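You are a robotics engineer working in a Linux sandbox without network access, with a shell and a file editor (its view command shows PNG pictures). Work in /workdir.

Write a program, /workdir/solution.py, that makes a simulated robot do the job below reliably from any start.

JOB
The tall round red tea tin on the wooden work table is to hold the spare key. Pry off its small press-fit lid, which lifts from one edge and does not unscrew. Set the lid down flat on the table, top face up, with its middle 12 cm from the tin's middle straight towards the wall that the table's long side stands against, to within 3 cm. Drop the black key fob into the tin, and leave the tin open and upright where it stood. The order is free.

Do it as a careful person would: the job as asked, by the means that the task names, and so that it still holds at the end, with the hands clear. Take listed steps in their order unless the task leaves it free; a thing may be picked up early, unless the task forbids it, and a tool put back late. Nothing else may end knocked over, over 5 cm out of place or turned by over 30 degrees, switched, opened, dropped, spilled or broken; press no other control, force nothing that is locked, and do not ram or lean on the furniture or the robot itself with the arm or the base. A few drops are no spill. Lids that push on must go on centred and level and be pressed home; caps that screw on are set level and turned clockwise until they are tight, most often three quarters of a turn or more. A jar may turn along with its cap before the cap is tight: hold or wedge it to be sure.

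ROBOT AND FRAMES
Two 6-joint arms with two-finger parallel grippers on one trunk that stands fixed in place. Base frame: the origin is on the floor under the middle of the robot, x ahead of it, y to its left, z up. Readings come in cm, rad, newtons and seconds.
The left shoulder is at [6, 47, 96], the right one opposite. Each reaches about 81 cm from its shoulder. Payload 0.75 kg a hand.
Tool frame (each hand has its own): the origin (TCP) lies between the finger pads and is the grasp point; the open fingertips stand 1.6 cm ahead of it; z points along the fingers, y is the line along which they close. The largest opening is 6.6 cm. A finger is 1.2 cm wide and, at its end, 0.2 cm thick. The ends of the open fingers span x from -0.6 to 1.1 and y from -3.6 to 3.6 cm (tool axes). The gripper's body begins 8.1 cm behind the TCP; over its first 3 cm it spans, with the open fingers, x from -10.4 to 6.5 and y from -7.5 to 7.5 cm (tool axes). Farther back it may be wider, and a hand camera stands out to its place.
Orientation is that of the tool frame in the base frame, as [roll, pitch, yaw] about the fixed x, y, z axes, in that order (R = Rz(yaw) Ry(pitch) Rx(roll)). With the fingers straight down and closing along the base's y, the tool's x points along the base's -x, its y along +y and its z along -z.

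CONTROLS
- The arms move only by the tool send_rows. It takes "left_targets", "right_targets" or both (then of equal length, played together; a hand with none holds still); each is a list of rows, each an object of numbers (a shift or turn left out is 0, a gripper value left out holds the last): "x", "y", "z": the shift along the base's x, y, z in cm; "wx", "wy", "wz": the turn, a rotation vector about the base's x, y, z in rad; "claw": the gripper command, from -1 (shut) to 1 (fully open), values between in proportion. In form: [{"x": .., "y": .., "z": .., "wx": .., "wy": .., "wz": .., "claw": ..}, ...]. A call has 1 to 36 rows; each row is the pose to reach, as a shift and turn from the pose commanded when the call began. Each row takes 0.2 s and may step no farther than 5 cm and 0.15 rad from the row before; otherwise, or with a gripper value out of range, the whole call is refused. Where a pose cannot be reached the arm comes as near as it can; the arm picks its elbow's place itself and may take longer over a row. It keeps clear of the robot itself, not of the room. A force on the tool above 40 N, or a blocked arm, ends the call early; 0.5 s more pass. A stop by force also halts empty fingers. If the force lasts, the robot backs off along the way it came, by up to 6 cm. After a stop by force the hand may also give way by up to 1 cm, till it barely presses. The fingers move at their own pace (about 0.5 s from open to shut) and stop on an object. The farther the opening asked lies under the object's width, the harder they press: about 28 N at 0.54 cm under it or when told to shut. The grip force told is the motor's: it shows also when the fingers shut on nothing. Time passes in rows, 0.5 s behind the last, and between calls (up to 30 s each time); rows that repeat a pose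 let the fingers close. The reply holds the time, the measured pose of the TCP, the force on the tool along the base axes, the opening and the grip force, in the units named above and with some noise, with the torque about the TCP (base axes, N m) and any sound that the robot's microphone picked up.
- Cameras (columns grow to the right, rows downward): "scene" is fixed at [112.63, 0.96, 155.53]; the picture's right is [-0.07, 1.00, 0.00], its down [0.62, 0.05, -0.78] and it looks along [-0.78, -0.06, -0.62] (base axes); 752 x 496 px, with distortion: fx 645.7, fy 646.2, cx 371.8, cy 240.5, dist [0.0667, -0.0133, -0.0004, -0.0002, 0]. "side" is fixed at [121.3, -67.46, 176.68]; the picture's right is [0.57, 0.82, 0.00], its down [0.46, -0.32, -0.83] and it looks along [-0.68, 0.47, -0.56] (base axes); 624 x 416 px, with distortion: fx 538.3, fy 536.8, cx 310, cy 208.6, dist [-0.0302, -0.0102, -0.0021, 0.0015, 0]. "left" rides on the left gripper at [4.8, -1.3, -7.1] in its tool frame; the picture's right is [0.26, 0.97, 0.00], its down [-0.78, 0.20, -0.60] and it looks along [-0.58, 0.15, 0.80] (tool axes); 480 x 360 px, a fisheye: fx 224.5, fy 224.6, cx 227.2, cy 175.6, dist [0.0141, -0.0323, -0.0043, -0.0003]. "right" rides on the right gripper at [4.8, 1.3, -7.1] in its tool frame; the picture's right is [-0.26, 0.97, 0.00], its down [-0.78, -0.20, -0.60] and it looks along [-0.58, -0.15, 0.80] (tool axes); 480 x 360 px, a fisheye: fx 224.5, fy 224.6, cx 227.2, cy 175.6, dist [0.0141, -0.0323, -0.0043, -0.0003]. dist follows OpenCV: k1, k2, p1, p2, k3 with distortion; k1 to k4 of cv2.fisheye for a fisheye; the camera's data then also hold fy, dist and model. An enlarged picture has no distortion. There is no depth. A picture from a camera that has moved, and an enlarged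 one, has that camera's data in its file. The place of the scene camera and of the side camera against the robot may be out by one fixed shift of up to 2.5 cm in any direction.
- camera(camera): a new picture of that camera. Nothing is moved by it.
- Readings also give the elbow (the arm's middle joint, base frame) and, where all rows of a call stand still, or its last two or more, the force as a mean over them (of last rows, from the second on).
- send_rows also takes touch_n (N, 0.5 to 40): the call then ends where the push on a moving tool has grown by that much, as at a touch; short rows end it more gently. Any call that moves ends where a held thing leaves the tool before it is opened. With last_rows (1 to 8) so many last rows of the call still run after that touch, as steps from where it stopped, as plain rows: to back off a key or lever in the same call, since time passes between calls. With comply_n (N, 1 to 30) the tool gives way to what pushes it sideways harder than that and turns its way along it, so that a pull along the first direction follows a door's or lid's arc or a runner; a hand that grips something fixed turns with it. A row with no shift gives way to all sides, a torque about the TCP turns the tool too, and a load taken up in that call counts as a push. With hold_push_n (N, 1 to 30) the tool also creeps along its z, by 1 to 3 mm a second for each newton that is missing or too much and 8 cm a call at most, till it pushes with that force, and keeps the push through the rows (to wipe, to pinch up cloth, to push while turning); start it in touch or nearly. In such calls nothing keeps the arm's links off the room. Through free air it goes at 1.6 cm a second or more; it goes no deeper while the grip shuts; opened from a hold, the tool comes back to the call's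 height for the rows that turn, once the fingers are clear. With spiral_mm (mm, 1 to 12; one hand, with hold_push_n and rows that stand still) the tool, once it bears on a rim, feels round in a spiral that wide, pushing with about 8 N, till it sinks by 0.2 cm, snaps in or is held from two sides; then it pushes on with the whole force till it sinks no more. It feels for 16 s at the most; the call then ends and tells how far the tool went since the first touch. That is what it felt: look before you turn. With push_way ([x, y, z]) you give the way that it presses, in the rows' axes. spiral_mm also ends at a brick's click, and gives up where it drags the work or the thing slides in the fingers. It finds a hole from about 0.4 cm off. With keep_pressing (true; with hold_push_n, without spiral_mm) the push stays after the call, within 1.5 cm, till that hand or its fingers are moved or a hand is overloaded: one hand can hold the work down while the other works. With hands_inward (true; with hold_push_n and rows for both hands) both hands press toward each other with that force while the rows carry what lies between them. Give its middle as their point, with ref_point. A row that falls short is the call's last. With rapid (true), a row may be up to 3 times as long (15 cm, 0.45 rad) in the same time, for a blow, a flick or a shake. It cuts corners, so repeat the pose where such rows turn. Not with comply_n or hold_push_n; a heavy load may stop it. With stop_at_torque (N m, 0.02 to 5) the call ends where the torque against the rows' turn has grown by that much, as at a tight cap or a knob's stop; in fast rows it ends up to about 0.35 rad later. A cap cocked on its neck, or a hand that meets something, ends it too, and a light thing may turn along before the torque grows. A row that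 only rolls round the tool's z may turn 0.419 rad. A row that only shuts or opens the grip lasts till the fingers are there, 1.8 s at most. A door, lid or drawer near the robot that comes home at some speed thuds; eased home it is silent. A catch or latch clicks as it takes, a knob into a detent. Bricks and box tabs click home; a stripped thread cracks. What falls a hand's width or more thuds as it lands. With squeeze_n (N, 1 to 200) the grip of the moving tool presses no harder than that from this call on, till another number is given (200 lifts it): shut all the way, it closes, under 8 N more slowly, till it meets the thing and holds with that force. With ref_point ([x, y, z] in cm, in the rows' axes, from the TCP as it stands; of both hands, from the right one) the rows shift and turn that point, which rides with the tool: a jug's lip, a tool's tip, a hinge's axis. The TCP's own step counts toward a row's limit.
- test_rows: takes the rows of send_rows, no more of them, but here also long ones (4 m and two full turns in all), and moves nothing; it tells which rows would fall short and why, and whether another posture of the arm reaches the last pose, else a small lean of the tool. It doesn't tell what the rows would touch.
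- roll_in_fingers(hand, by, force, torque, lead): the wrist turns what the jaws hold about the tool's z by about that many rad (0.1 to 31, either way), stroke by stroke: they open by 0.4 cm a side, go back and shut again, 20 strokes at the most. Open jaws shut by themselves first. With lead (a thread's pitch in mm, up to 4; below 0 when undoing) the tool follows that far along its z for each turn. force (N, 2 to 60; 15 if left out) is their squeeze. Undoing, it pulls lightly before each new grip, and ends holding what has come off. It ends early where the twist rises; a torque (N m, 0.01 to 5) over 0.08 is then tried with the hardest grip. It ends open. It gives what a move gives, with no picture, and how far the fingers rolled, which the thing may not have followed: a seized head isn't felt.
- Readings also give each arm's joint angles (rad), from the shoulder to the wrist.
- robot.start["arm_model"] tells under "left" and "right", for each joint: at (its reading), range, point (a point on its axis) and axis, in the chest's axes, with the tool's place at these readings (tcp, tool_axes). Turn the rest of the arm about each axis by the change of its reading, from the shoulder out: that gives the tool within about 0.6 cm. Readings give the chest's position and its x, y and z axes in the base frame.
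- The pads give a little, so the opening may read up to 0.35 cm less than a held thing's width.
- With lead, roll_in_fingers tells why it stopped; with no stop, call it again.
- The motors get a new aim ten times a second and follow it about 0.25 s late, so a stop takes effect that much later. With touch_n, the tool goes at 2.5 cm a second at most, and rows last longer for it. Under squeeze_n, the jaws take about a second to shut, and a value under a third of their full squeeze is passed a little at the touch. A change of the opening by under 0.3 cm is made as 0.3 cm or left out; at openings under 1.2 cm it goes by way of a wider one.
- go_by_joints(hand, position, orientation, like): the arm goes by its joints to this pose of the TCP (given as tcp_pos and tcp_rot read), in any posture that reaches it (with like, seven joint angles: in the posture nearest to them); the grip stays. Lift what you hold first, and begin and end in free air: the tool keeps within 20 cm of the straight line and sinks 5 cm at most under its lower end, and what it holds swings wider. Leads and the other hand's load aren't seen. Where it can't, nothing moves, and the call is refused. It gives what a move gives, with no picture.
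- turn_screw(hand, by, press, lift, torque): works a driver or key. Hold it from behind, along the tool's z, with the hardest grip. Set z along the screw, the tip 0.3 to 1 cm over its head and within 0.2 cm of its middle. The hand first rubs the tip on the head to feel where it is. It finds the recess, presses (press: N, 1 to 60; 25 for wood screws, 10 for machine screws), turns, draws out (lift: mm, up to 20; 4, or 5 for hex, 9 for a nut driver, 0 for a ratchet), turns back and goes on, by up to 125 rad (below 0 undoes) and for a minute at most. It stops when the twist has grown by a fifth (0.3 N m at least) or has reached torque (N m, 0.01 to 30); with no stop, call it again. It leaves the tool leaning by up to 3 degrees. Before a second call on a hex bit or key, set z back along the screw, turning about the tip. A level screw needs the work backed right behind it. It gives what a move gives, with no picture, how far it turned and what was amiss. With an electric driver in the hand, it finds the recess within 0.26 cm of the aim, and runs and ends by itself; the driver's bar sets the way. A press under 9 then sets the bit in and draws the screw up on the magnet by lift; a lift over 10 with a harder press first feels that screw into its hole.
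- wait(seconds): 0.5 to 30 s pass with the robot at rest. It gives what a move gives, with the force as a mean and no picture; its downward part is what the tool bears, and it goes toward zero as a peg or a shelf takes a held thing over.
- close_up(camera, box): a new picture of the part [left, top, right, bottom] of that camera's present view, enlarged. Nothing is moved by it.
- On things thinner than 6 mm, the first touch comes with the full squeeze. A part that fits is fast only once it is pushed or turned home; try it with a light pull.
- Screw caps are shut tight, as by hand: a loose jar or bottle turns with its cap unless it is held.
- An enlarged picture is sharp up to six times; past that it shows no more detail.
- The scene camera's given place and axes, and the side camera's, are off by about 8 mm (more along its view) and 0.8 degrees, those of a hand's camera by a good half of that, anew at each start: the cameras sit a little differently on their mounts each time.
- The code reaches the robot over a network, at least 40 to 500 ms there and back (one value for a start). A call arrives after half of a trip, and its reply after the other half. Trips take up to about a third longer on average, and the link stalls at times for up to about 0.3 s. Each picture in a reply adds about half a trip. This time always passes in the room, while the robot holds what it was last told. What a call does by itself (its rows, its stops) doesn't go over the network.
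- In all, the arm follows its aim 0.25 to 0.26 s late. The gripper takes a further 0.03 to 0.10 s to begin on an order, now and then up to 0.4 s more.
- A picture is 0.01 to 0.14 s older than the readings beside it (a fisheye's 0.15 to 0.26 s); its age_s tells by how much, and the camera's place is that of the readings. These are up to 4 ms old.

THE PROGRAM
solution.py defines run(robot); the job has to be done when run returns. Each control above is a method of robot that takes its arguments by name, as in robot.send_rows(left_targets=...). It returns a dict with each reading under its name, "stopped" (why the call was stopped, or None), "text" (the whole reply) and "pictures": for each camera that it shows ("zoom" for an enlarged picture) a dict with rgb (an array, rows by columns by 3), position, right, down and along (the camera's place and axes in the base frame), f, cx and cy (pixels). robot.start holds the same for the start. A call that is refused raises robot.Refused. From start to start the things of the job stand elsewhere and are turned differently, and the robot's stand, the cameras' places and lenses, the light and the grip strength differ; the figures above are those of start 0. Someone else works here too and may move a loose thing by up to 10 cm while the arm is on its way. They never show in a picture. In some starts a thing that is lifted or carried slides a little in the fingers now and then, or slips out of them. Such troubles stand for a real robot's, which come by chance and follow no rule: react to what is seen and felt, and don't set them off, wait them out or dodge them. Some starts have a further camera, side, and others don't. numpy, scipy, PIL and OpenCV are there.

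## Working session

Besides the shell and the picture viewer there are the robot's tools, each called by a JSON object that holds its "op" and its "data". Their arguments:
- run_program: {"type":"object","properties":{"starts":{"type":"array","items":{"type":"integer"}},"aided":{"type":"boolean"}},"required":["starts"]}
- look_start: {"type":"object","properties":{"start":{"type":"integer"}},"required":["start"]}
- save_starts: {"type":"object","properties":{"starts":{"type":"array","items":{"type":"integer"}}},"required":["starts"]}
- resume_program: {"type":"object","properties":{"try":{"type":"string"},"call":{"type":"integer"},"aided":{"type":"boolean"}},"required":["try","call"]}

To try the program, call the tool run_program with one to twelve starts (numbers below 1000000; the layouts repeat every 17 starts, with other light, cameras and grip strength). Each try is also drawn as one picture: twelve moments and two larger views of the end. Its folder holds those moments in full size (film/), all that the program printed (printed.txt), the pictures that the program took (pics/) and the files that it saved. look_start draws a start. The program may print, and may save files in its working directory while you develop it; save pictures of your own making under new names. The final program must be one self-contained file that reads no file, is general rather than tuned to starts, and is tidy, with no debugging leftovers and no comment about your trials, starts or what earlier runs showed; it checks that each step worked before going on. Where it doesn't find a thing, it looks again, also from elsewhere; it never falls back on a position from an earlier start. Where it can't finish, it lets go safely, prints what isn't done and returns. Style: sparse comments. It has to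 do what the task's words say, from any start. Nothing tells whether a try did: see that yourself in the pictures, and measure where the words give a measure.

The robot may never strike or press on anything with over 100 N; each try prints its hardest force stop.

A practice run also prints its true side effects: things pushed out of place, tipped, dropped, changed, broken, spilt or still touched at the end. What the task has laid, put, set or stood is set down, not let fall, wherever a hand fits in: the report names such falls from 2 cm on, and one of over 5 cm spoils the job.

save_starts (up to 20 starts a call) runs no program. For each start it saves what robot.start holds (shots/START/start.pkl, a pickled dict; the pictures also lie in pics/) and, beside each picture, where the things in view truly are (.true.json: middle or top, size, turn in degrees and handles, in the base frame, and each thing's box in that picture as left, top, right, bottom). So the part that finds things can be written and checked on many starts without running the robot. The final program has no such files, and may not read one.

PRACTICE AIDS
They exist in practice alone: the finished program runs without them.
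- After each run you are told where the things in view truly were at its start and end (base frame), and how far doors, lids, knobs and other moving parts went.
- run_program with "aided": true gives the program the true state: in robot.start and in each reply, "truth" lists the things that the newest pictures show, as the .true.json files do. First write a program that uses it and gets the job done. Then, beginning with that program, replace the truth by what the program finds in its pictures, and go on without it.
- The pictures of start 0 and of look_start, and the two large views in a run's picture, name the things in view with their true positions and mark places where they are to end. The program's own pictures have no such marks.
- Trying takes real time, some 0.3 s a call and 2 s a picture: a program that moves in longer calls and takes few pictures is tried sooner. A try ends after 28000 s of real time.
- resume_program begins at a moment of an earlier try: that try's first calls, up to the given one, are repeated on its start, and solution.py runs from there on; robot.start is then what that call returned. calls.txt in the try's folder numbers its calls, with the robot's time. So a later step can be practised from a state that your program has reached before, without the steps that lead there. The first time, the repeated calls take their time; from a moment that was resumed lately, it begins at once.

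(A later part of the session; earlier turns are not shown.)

View /workdir/pics/t.png

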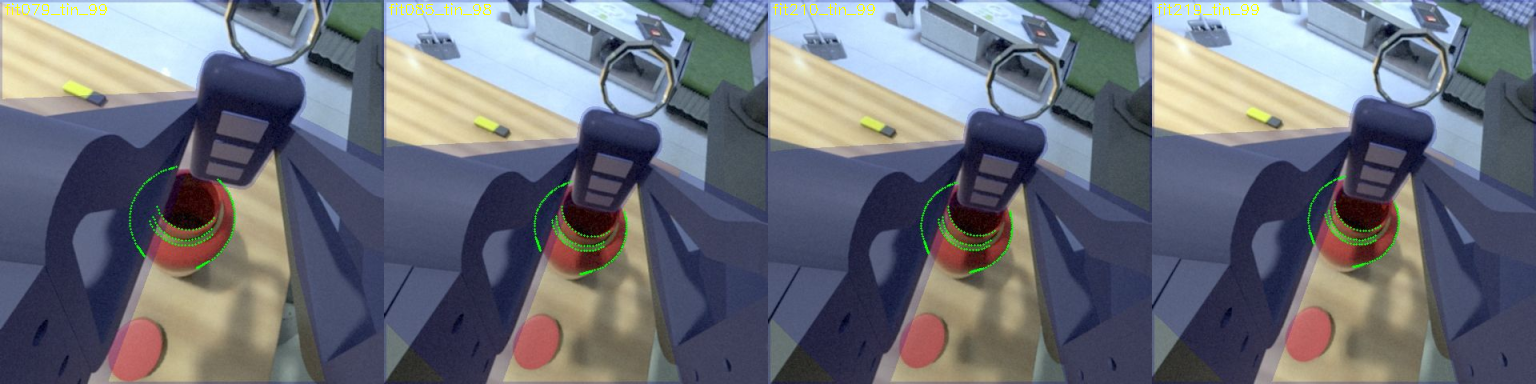

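```bash
cd /workdir/dev; cat build.sh; cat p_head.py p_kin2.py
```

```text
#!/bin/bash
cd /workdir/dev
cat p_head.py p_kin2.py p_see.py p_room2.py p_arm2.py p_job.py > clean.py
if [ "$1" = final ]; then cp clean.py ../solution.py; else
(cat clean.py; echo 'DEV_WRAP="survey open_tin pry lay_lid move_lid drop_fob plan_lid plan_fob take flip_lid shift_fob"'; cat tail.py; [ -n "$1" ] && cat $1) > ../solution.py; fi
python3 -m pyflakes clean.py 2>/dev/null; python3 -c "import ast;ast.parse(open('/workdir/solution.py').read())"; wc -l clean.py
"""Opens a tea tin, lays its lid aside and drops a key fob in. Lengths are in cm, angles in rad."""
import re
from collections import namedtuple
from functools import cached_property, partial
from itertools import product

import cv2
import numpy as np
from scipy import ndimage
from scipy.optimize import least_squares
from scipy.spatial.transform import Rotation

UP = np.array([0.0, 0.0, 1.0])
LEVEL = np.array([1.0, 1.0, 0.0])
ROW_KEYS = ("x", "y", "z", "wx", "wy", "wz")

UPPER_ARM, FOREARM, HAND, ELBOW_BEND = 30.594, 30.0, 20.0, np.arctan2(6, 30)
PLATFORM_FRONT, PLATFORM_TOP = 16.0, 83.5
OPEN = 6.6
BEARING = 16.0
SLACK = np.array([1.0, 1.0, 0.5])
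PAD = np.array([0.45, 0.0, 0.9])
FINGER_EDGES = np.array([[(-1.88, 0.525, -3.26), (-0.046, 0, 1.55)], [(-0.046, 0, 1.55), (0.93, 0, 1.55)],
                         [(0.93, 0.167, 1.55), (1.56, 1.72, -1.76)]])
FINGER_ROOT = np.array([(1.6, 0.3, -1.76), (1.9, 3.4, -4), (1.9, 4.2, -5.2), (2, 0.8, -6.5), (-2.3, 0.8, -7)])

TABLE_TOP = 78.0
TIN_RADIUS, TIN_HEIGHT, NECK_RADIUS = 4.4, 18.6, 2.43
LID_RADIUS, LID_HEIGHT, LID_SEAT = 2.7, 2.2, -0.7
FOB_HALF = np.array([3.41, 1.7, 0.75])
LID_DISTANCE = 12.0
LID_GRIP, FOB_GRIP, FOB_DEPTH = 0.6, (1.0, 0.55), 2.2

CELL = 0.25
GRID = np.stack(np.meshgrid(np.arange(10, 120, CELL), np.arange(-80, 80, CELL), indexing="ij"), -1)


class Trouble(Exception):
    pass


def unit(v):
    v = np.asarray(v, float)
    return v / np.linalg.norm(v, axis=-1, keepdims=True)


def turn(vector):
    return Rotation.from_rotvec(vector).as_matrix()


def turn_between(start, end):
    return Rotation.from_matrix(end @ start.T).as_rotvec()


def rot_y(a):
    c, s = np.cos(a), np.sin(a)
    return np.array([[c, 0, s], [0, 1, 0], [-s, 0, c]])


def rot_z(a):
    c, s = np.cos(a), np.sin(a)
    return np.array([[c, -s, 0], [s, c, 0], [0, 0, 1]])


def leaning(azimuth, lean, flipped=False):
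    """Tool axes with the fingers leaning from straight down towards the azimuth and closing level.
    The hand camera is under the fingers, or over them if flipped."""
    return rot_z(azimuth) @ rot_y(np.pi - lean) @ rot_z(np.pi * flipped)


def forward(q, shoulder):
    """TCP, tool axes and elbow for the joint angles q."""
    elbow = shoulder + UPPER_ARM * (rot_z(q[0]) @ rot_y(q[1] + ELBOW_BEND))[:, 2]
    forearm = rot_z(q[0]) @ rot_y(q[1] + q[2])
    axes = forearm @ rot_z(q[3]) @ rot_y(q[4]) @ rot_z(q[5])
    return elbow + FOREARM * forearm[:, 2] + HAND * axes[:, 2], axes, elbow


def inverse(p, axes, shoulder):
    """Joint angles with the elbow up and the wrist bent forwards, as near to the pose as the arm reaches."""
    w = p - HAND * axes[:, 2] - shoulder
    d = np.clip(np.linalg.norm(w), 5, UPPER_ARM + FOREARM - 0.02)
    lift = np.arccos((UPPER_ARM ** 2 + d * d - FOREARM ** 2) / (2 * UPPER_ARM * d))
    fold = np.pi - np.arccos((UPPER_ARM ** 2 + FOREARM ** 2 - d * d) / (2 * UPPER_ARM * FOREARM))
    q0 = np.arctan2(w[1], w[0])
    q1 = np.arctan2(np.hypot(w[0], w[1]), w[2]) - lift - ELBOW_BEND
    q2 = fold + ELBOW_BEND
    m = (rot_z(q0) @ rot_y(q1 + q2)).T @ axes
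    return np.array([q0, q1, q2, np.arctan2(m[1, 2], m[0, 2]), np.arccos(np.clip(m[2, 2], -1, 1)),
                     np.arctan2(m[2, 1], -m[2, 0])])
```

```bash
cd /workdir/dev; cat p_see.py p_room2.py
```

```text
def blur(image, sigma):
    return cv2.GaussianBlur(image, (0, 0), sigma)


def sample(image, uv):
    flat = uv.reshape(-1, 2)
    return ndimage.map_coordinates(image, [flat[:, 1], flat[:, 0]], order=1, mode="nearest").reshape(uv.shape[:-1])


class View:
    """A picture with its camera model and a mask of the parts that nothing known hides."""

    def __init__(self, picture):
        self.rgb = np.asarray(picture["rgb"], np.float32)
        self.origin = np.array(picture["position"], float)
        self.axes = np.column_stack([picture["right"], picture["down"], picture["along"]])
        self.focal = np.array([picture["f"], picture.get("fy", picture["f"])], float)
        self.centre = np.array([picture["cx"], picture["cy"]], float)
        self.model, self.dist = picture.get("model"), picture.get("dist")
        self.size = np.array(self.rgb.shape[1::-1])
        self.free = np.pad(np.ones(self.size[::-1] - 6, np.uint8), 3)

    @cached_property
    def red(self):
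        r, g, b = np.moveaxis(blur(self.rgb, 1.0), -1, 0)
        return np.minimum(r - g, r - 2 * g + b) / (r + 12)

    @cached_property
    def dark(self):
        return -0.4 * np.log(blur(self.rgb, 1.0)[..., :2].mean(-1) + 15)

    def project(self, points):
        c = (np.asarray(points, float) - self.origin) @ self.axes
        xy = c[..., :2] / np.maximum(c[..., 2:], 0.05)
        r2 = (xy ** 2).sum(-1, keepdims=True) + 1e-12
        if self.model == "fisheye":
            angle = np.arctan(np.sqrt(r2))
            xy = xy / np.sqrt(r2) * angle * np.polyval([*self.dist[::-1], 1], angle ** 2)
        elif self.model:
            k1, k2, p1, p2, k3 = self.dist
            r2 = np.minimum(r2, 1.5)
            mixed = 2 * (np.clip(xy, -1, 1) @ [p2, p1])[..., None]
            xy = xy * (np.polyval([k3, k2, k1, 1], r2) + mixed) + r2 * [p2, p1]
        return np.where(c[..., 2:] > 0, xy, 100 * xy + 1) * self.focal + self.centre

    def pixels_per_cm(self, point):
        return self.focal[0] / np.linalg.norm(point - self.origin)

    def sees(self, uv):
        u, v = np.moveaxis(np.clip(uv.round(), 0, self.size - 1).astype(int), -1, 0)
        return self.free[v, u] > 0

    def hide(self, points, margin=3):
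        ahead = (points - self.origin) @ self.axes[:, 2] > 0.5
        if ahead.any():
            hull = cv2.convexHull(self.project(points[ahead]).round().astype(np.int32))
            cv2.fillConvexPoly(self.free, hull, 0)
            cv2.polylines(self.free, [hull], True, 0, 2 * margin)

    def from_above(self, image, height):
        """An image of this view as a map of the level plane at that height, and the cells that it shows."""
        uv = self.project(np.dstack([GRID, np.full(GRID.shape[:2], height)])).astype(np.float32)
        return cv2.remap(image, uv, None, cv2.INTER_LINEAR), self.sees(uv)


def rings(*profile):
    around = np.linspace(0, 2 * np.pi, 64, endpoint=False)
    return np.concatenate([np.c_[r * np.cos(around), r * np.sin(around), np.full(64, z)] for r, z in profile])


def rounded_box(half, corner, edge):
    points = []
    for a, e in product(np.radians(np.arange(7.5, 360, 15)), np.radians([-90, -65, -40, -15, 15, 40, 65, 90])):
        way = np.array([np.cos(a), np.sin(a), np.sin(e)])
        radius = corner - edge + edge * np.cos(e)
        points.append(np.sign(way) * (half - [corner, corner, edge]) + way * [radius, radius, edge])
    return np.array(points)


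# The tin's origin is the middle of its mouth; the lid's and the fob's is their middle.
TIN_BODY = rings((TIN_RADIUS, -TIN_HEIGHT), (TIN_RADIUS, -3.9), (4.22, -3.4), (3.85, -2.6), (2.93, -1.95))
TIN_NECK = rings((NECK_RADIUS, -1.9), (NECK_RADIUS, 0))
LID = rings((LID_RADIUS, -LID_HEIGHT / 2), (LID_RADIUS, LID_HEIGHT / 2))
TIN_HULL = 1.05 * np.r_[TIN_BODY, LID + LID_SEAT * UP]
FOB = rounded_box(FOB_HALF, 0.6, 0.5)
FOB_BUTTONS = [np.array([(x + a, b, 0.8) for a, b in product((-0.54, 0.54), (-0.81, 0.81))]) for x in (-1.63, 0, 1.63)]


def outline(view, points, place, axes):
    """Points along the outline of a convex body, in its own axes, and their outward normals in the picture."""
    points = points[(place + points @ axes.T - view.origin) @ view.axes[:, 2] > 1.5]
    if len(points) < 3:
        return np.zeros((0, 3)), np.zeros((0, 2))
    loop = points[cv2.convexHull(view.project(place + points @ axes.T).astype(np.float32), returnPoints=False)[:, 0]]
    loop = np.r_[loop, loop[:1]]
    lengths = np.r_[0, np.cumsum(np.linalg.norm(np.diff(loop, axis=0), axis=1) + 1e-9)]
    at = np.arange(0.05, lengths[-1], 0.12)
    here, ahead = (np.column_stack([np.interp(s, lengths, c) for c in loop.T]) for s in (at, at + 0.01))
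    along = view.project(place + ahead @ axes.T) - view.project(place + here @ axes.T)
    return here, unit(along[:, ::-1] * [1, -1] + 1e-12)


def covered(view, points, body, place, axes):
    """Which of the points lie within the body's outline in the picture."""
    hull = cv2.convexHull(view.project(place + body @ axes.T).astype(np.float32))
    return np.array([cv2.pointPolygonTest(hull, tuple(uv), True) > -3
                     for uv in view.project(place + points @ axes.T).tolist()], bool)


def tin_edges(view, place, axes, closed):
    """The red edges of the tin: its upper body, its top, the gold band on its shoulder and its mouth."""
    top = LID + LID_SEAT * UP if closed else TIN_NECK
    eye = (view.origin - place) @ axes
    points, normals = outline(view, TIN_BODY, place, axes)
    keep = (points[:, 2] > -11) & ~covered(view, points, top, place, axes)
    parts = [(points[keep], normals[keep])]
    points, normals = outline(view, top, place, axes)
    keep = ~covered(view, points, TIN_BODY, place, axes)
    parts.append((points[keep], normals[keep]))
    bands = [((2.93, -1.95), -1)] + ([((LID_RADIUS, -1.75), 1)] if closed else [((2.61, -1.75), 1), ((2.23, 0), -1)])
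    for band, sign in bands:
        points, normals = outline(view, rings(band), place, axes)
        keep = (unit(points * LEVEL) * unit((eye - points) * LEVEL)).sum(1) > 0.05
        parts.append((points[keep], sign * normals[keep]))
    return parts


def lid_edges(view, place, axes):
    return [outline(view, LID, place, axes)]


def fob_edges(view, place, axes, held=False, buttons=True):
    """The fob's outline and buttons. On the table its lower edges are lost in its shadow and mirror image."""
    points, normals = outline(view, FOB, place, axes)
    keep = held | (points[:, 2] > -0.3)
    parts = [(points[keep], normals[keep])]
    if buttons and unit(view.origin - place) @ axes[:, 2] > 0.2:
        parts += [(p, -n) for p, n in (outline(view, button, place, axes) for button in FOB_BUTTONS)]
    return parts


def finger_edges(view, place, axes, opening):
    parts = []
    for (a, b), side in product(FINGER_EDGES, (1, -1)):
        points = (np.linspace(a, b, 22)[1:-1] + [0, opening / 2, 0]) * [1, side, 1]
        along = side * np.gradient(view.project(place + points @ axes.T), axis=0)
        parts.append((points, unit(along[:, ::-1] * [1, -1])))
    return parts


def nearest_edges(view, cue, uv, normals, reach):
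    """Where the cue drops most along each normal, and by how much."""
    def profile(image, offsets):
        at = uv[:, None] + offsets[..., None] * normals[:, None]
        return sum(sample(image, at + k * normals[:, None, ::-1] * [1, -1]) for k in (-1.5, 0, 1.5)) / 3

    steps = np.arange(-reach - 2, reach + 2.1, 0.5)
    values = profile(cue, steps[None])
    drops, steps = values[:, :-8] - values[:, 8:], steps[4:-4]
    best = np.argmax(drops * (1 - 0.5 * (steps / reach) ** 2), axis=1)
    fine = np.arange(-3, 3.1, 0.5)
    colours = np.stack([profile(view.rgb[..., c], steps[best, None] + fine) for c in range(3)], -1)
    weights = ((colours[:, 2:] - colours[:, :-2]) ** 2).sum(-1) + 1e-9
    offsets = steps[best] + weights @ fine[1:-1] / weights.sum(1)
    return uv + offsets[:, None] * normals, drops.max(1)


# turns: how far the shape may be turned about its own axes from where it is expected.
Shape = namedtuple("Shape", "name cue edges radius turns")
CLOSED_TIN = Shape("tin", "red", partial(tin_edges, closed=True), 7, (0.06, 0.06, 0.001))
OPEN_TIN = Shape("tin", "red", partial(tin_edges, closed=False), 7, (0.06, 0.06, 0.001))
LOOSE_LID = Shape("lid", "red", lid_edges, 4, (0.06, 0.06, 0.001))
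FOB_FACE_UP = Shape("fob", "dark", fob_edges, 5, (0.06, 0.06, 0.1))
FOB_FACE_DOWN = FOB_FACE_UP._replace(edges=partial(fob_edges, buttons=False))
FOBS = FOB_FACE_UP, FOB_FACE_DOWN

# shown: share of the edges in view; match: share of these that were found; doubt: uncertainty of the place.
Sighting = namedtuple("Sighting", "shape place axes shown match doubt", defaults=(np.eye(3), 0.0, 0.0, np.inf))


def fit(view, guess, reach, turns=None):
    """Moves a guessed sighting by up to reach (one number, or one for each base axis) onto the picture's edges."""
    shape, place, axes = guess[:3]
    cue, turns, reach = getattr(view, shape.cue), turns or shape.turns, np.broadcast_to(reach, 3)

    def edges_at(x):
        pose = place + x[:3], axes @ turn(x[3:])
        points, normals = (np.concatenate(part) for part in zip(*shape.edges(view, *pose)))
        return points, normals, pose[0] + points @ pose[1].T

    spread = np.r_[reach / 2, turns]
    scale = view.pixels_per_cm(place)
    step = max(reach.max() / 10, 0.12)
    probe = max(step * scale, 2.5)
    across = np.arange(-reach.max(), reach.max() + 0.01, step)
    depths = np.linspace(-1, 1, 7) * reach.max() * (scale * reach.max() > 0.02 * view.focal[0])
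    ray = unit(place - view.origin)
    right = unit(np.cross(view.axes[:, 1], ray))
    shifts = np.array(list(product(across, across, np.unique(depths)))) @ [right, np.cross(ray, right), ray]
    best, x = -np.inf, np.zeros(6)
    for yaw in np.linspace(-2, 2, 1 + 2 * int(turns[2] / 0.05)) * turns[2] * (turns[2] >= 0.05):
        _, normals, world = edges_at(np.r_[np.zeros(5), yaw])
        few = slice(None, None, len(world) // 60 + 1)
        uv, out = view.project(world[few] + shifts[:, None]), probe * normals[few]
        drop = np.clip(sample(cue, uv - out) - sample(cue, uv + out), -0.3, 0.3)
        score = (drop * view.sees(uv - out) * view.sees(uv + out)).sum(1) / (len(out) + 1)
        score -= 0.01 * ((shifts / reach.max()) ** 2).sum(1)
        if score.max() > best:
            best, x = score.max(), np.r_[shifts[score.argmax()], 0, 0, yaw]

    for window in np.maximum(np.array([1.6, 1.0, 0.6, 0.3, 0]) * probe, 3):
        points, normals, world = edges_at(x)
        uv = view.project(world)
        visible = view.sees(uv)
        found, strength = nearest_edges(view, cue, uv, normals, window)
        use = visible & view.sees(found) & (strength > 0.07)
        if use.sum() < 15:
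            return Sighting(shape, place, axes)

        def errors(x):
            uv = view.project(place + x[:3] + points[use] @ (axes @ turn(x[3:])).T)
            return ((uv - found[use]) * normals[use]).sum(1)

        soft = window / 4
        result = least_squares(lambda dx: np.r_[soft * np.arcsinh(errors(x + dx) / soft), 2 * (x + dx) / spread],
                               np.zeros(6), x_scale=spread)
        x = x + result.x
    good = np.abs(errors(x)) < max(1.5, 0.07 * scale)
    covariance = 4 * np.linalg.inv(result.jac.T @ result.jac)
    return Sighting(shape, place + x[:3], axes @ turn(x[3:]), visible.mean(), good.sum() / visible.sum(),
                    np.sqrt(np.trace(covariance[:3, :3])))


def track(view, last, reach, shapes=None, doubt=0.4):
    """Finds a thing again near its last sighting, as the first of the shapes that matches well, else the best."""
    fits = []
    for shape, within in product(shapes or [last.shape], (reach, reach / 3)):
        fits.append(fit(view, last._replace(shape=shape), within))
        if fits[-1].match > 0.8 and fits[-1].doubt < doubt:
            return fits[-1]
    seen = max(fits, key=lambda seen: seen.match * (seen.doubt < doubt))
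    if seen.match < 0.55 or seen.doubt > doubt:
        raise Trouble(f"the {last.shape.name} is not where it was")
    return seen


def red_patches(view, height, least, most):
    """Middles of the red patches whose area, taken at that height, lies within the limits."""
    red, seen = view.from_above(view.red, height)
    mask = cv2.morphologyEx(((red > 0.2) & seen).astype(np.uint8), cv2.MORPH_OPEN, np.ones((5, 5)))
    count, labels, stats, _ = cv2.connectedComponentsWithStats(cv2.morphologyEx(mask, cv2.MORPH_CLOSE, np.ones((7, 7))))
    return [np.r_[GRID[labels == k].mean(0), height] for k in range(1, count)
            if least < stats[k, cv2.CC_STAT_AREA] * CELL ** 2 < most]


def tin_guesses(view):
    return [(place + (TIN_HEIGHT - 11) * UP, np.eye(3)) for place in red_patches(view, TABLE_TOP + 11, 60, 600)]


def lid_guesses(view):
    return [(place, np.eye(3)) for place in red_patches(view, TABLE_TOP + LID_HEIGHT / 2, 8, 70)]


def woodiness(rgb):
    r, g, b = np.moveaxis(rgb, -1, 0)
    return np.minimum(2 * (r - g), 1.5 * (g - b)) / (r + 15)


def on_wood(view, seen):
    """Whether the table shows round a lid or fob."""
    half = FOB_HALF * [1.3, 1.65, 0] if seen.shape.name == "fob" else (LID_RADIUS + 1.8) * LEVEL
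    uv = view.project(seen.place + rings((1, 0)) * half @ seen.axes.T)
    wood = sample(woodiness(blur(view.rgb, 2)), uv) > 0.06
    return wood[view.sees(uv)].sum() > 0.65 * view.sees(uv).sum()


def fob_guesses(view):
    """Places and axes of the dark oblongs that lie on wood, the most fob-like first."""
    rgb, seen = view.from_above(blur(view.rgb, 0.7), TABLE_TOP + 1)
    around = cv2.morphologyEx(blur(rgb[..., 0], 1.5) * seen, cv2.MORPH_CLOSE, np.ones((33, 33)))
    dark = np.where(seen, np.clip((1 - rgb[..., 0] / (around + 3)) / 0.7, 0, 1), 0.4).astype(np.float32)
    wood = np.where(seen, woodiness(rgb) > 0.1, 0.5).astype(np.float32)
    patch = np.stack(np.meshgrid(*[np.arange(-24, 25) * CELL] * 2, indexing="ij"), -1)
    yaws, scores = np.arange(18) * np.pi / 18, []
    for yaw in yaws:
        beyond = (np.abs(patch @ rot_z(yaw)[:2, :2]) - FOB_HALF[:2]).max(-1)
        rim, border = ((band / band.sum()).astype(np.float32) for band in
                       ((beyond < -0.1) & (beyond > -0.9), (beyond > 0.6) & (beyond < 1.6)))
        scores.append(cv2.filter2D(dark, -1, rim - border) * (cv2.filter2D(wood, -1, border - rim) > 0.3))
    score = np.max(scores, axis=0)
    peaks = np.argwhere((score == ndimage.maximum_filter(score, 25)) & (score > 0.35))
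    return [(np.r_[GRID[i, j], TABLE_TOP + FOB_HALF[2]], rot_z(yaws[np.argmax([s[i, j] for s in scores])]))
            for i, j in sorted(peaks, key=lambda peak: -score[tuple(peak)])]


def find_wall(views, tin):
    """Unit vector towards the wall and the wall's distance along it. The grain tells the table's long way and its
    edges the exact angle. The long side at the wall is the one farther out, as the wall must pass clear of the robot."""
    grain, cells, borders = 0j, [], []
    for view in views:
        rgb, seen = view.from_above(view.rgb, TABLE_TOP)
        wood = ndimage.binary_opening((woodiness(blur(rgb, 1.5)) > 0.1) & seen, np.ones((9, 9)))
        labels = ndimage.label(wood)[0]
        wood = np.isin(labels, labels[wood & (np.linalg.norm(GRID - tin[:2], axis=-1) < 25)])
        inner = ndimage.minimum_filter(wood, 11)
        slope = np.gradient(blur(np.log(rgb.sum(-1) + 20), 1.5))
        slope = (slope[0] + 1j * slope[1])[inner]
        grain += (slope ** 2 / (np.abs(slope) ** 2 + 1e-4)).sum()
        cells.append(GRID[wood])
        borders.append(GRID[wood & ~ndimage.minimum_filter(wood, 3) & ndimage.minimum_filter(seen, 7, mode="constant")])
    cells = np.concatenate(cells)
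    if len(cells) * CELL ** 2 < 500:
        return None

    def straightness(angle):
        return sum((ndimage.gaussian_filter1d(1.0 * np.histogram(across, 1200, (-150, 150))[0], 2) ** 2).sum()
                   for border in borders for across in (border @ rot_z(angle)[:2, :2]).T)

    normal = rot_z(max(np.angle(grain) / 2 + np.linspace(-0.15, 0.15, 31), key=straightness))[:, 0]
    low, high = np.percentile(cells @ normal[:2], [0.3, 99.7])
    return (normal, high) if high > -low else (-normal, -low)


def hand_balls(opening):
    """Balls (x, y, z, radius) that cover a hand, in tool axes; the first eight are the fingers."""
    finger = [(0.45, 0.1, 1.05, 0.55), (0.3, 0.6, -0.6, 1.1), (0.2, 1.2, -2.8, 1.9), (0.2, 1.6, -5.5, 2.6)]
    balls = [(x, side * (y + opening / 2), z, r) for x, y, z, r in finger for side in (-1, 1)]
    balls += [(0, y, -9.3, 3.0) for y in (-5.5, -2.75, 0, 2.75, 5.5)]
    balls += [(5.0, y, -8.3, 1.9) for y in (-1.3, 1.3)]
    balls += [(-4.5, 0, -11.5, 2.5), (-8.3, -1, -11.3, 2.9), (-8.3, 1, -11.3, 2.9)]
    balls += [(0, 0, z, 3.8) for z in (-13.5, -17, -20.5)]
    return np.array(balls)


class Room:
    """What the arms have to keep clear of: the table, the robot's platform, the wall and the things, as posts."""

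    def __init__(self):
        self.wall = None
        self.posts = {}

    def gaps(self, centres, radii, ignore=None):
        x, z = centres[:, 0], centres[:, 2]
        gaps = [z - TABLE_TOP, np.hypot(np.maximum(x - PLATFORM_FRONT, 0), np.maximum(z - PLATFORM_TOP, 0)) - 1]
        if self.wall is not None:
            gaps.append(self.wall[1] - centres @ self.wall[0])
        for name, (places, radius, height) in self.posts.items():
            if name != ignore:
                side = np.linalg.norm(centres[:, None, :2] - np.atleast_2d(places)[:, :2], axis=2).min(1) - radius
                gaps.append(np.hypot(np.maximum(side, 0), np.maximum(z - TABLE_TOP - height, 0)))
        return np.min(gaps, axis=0) - radii
```

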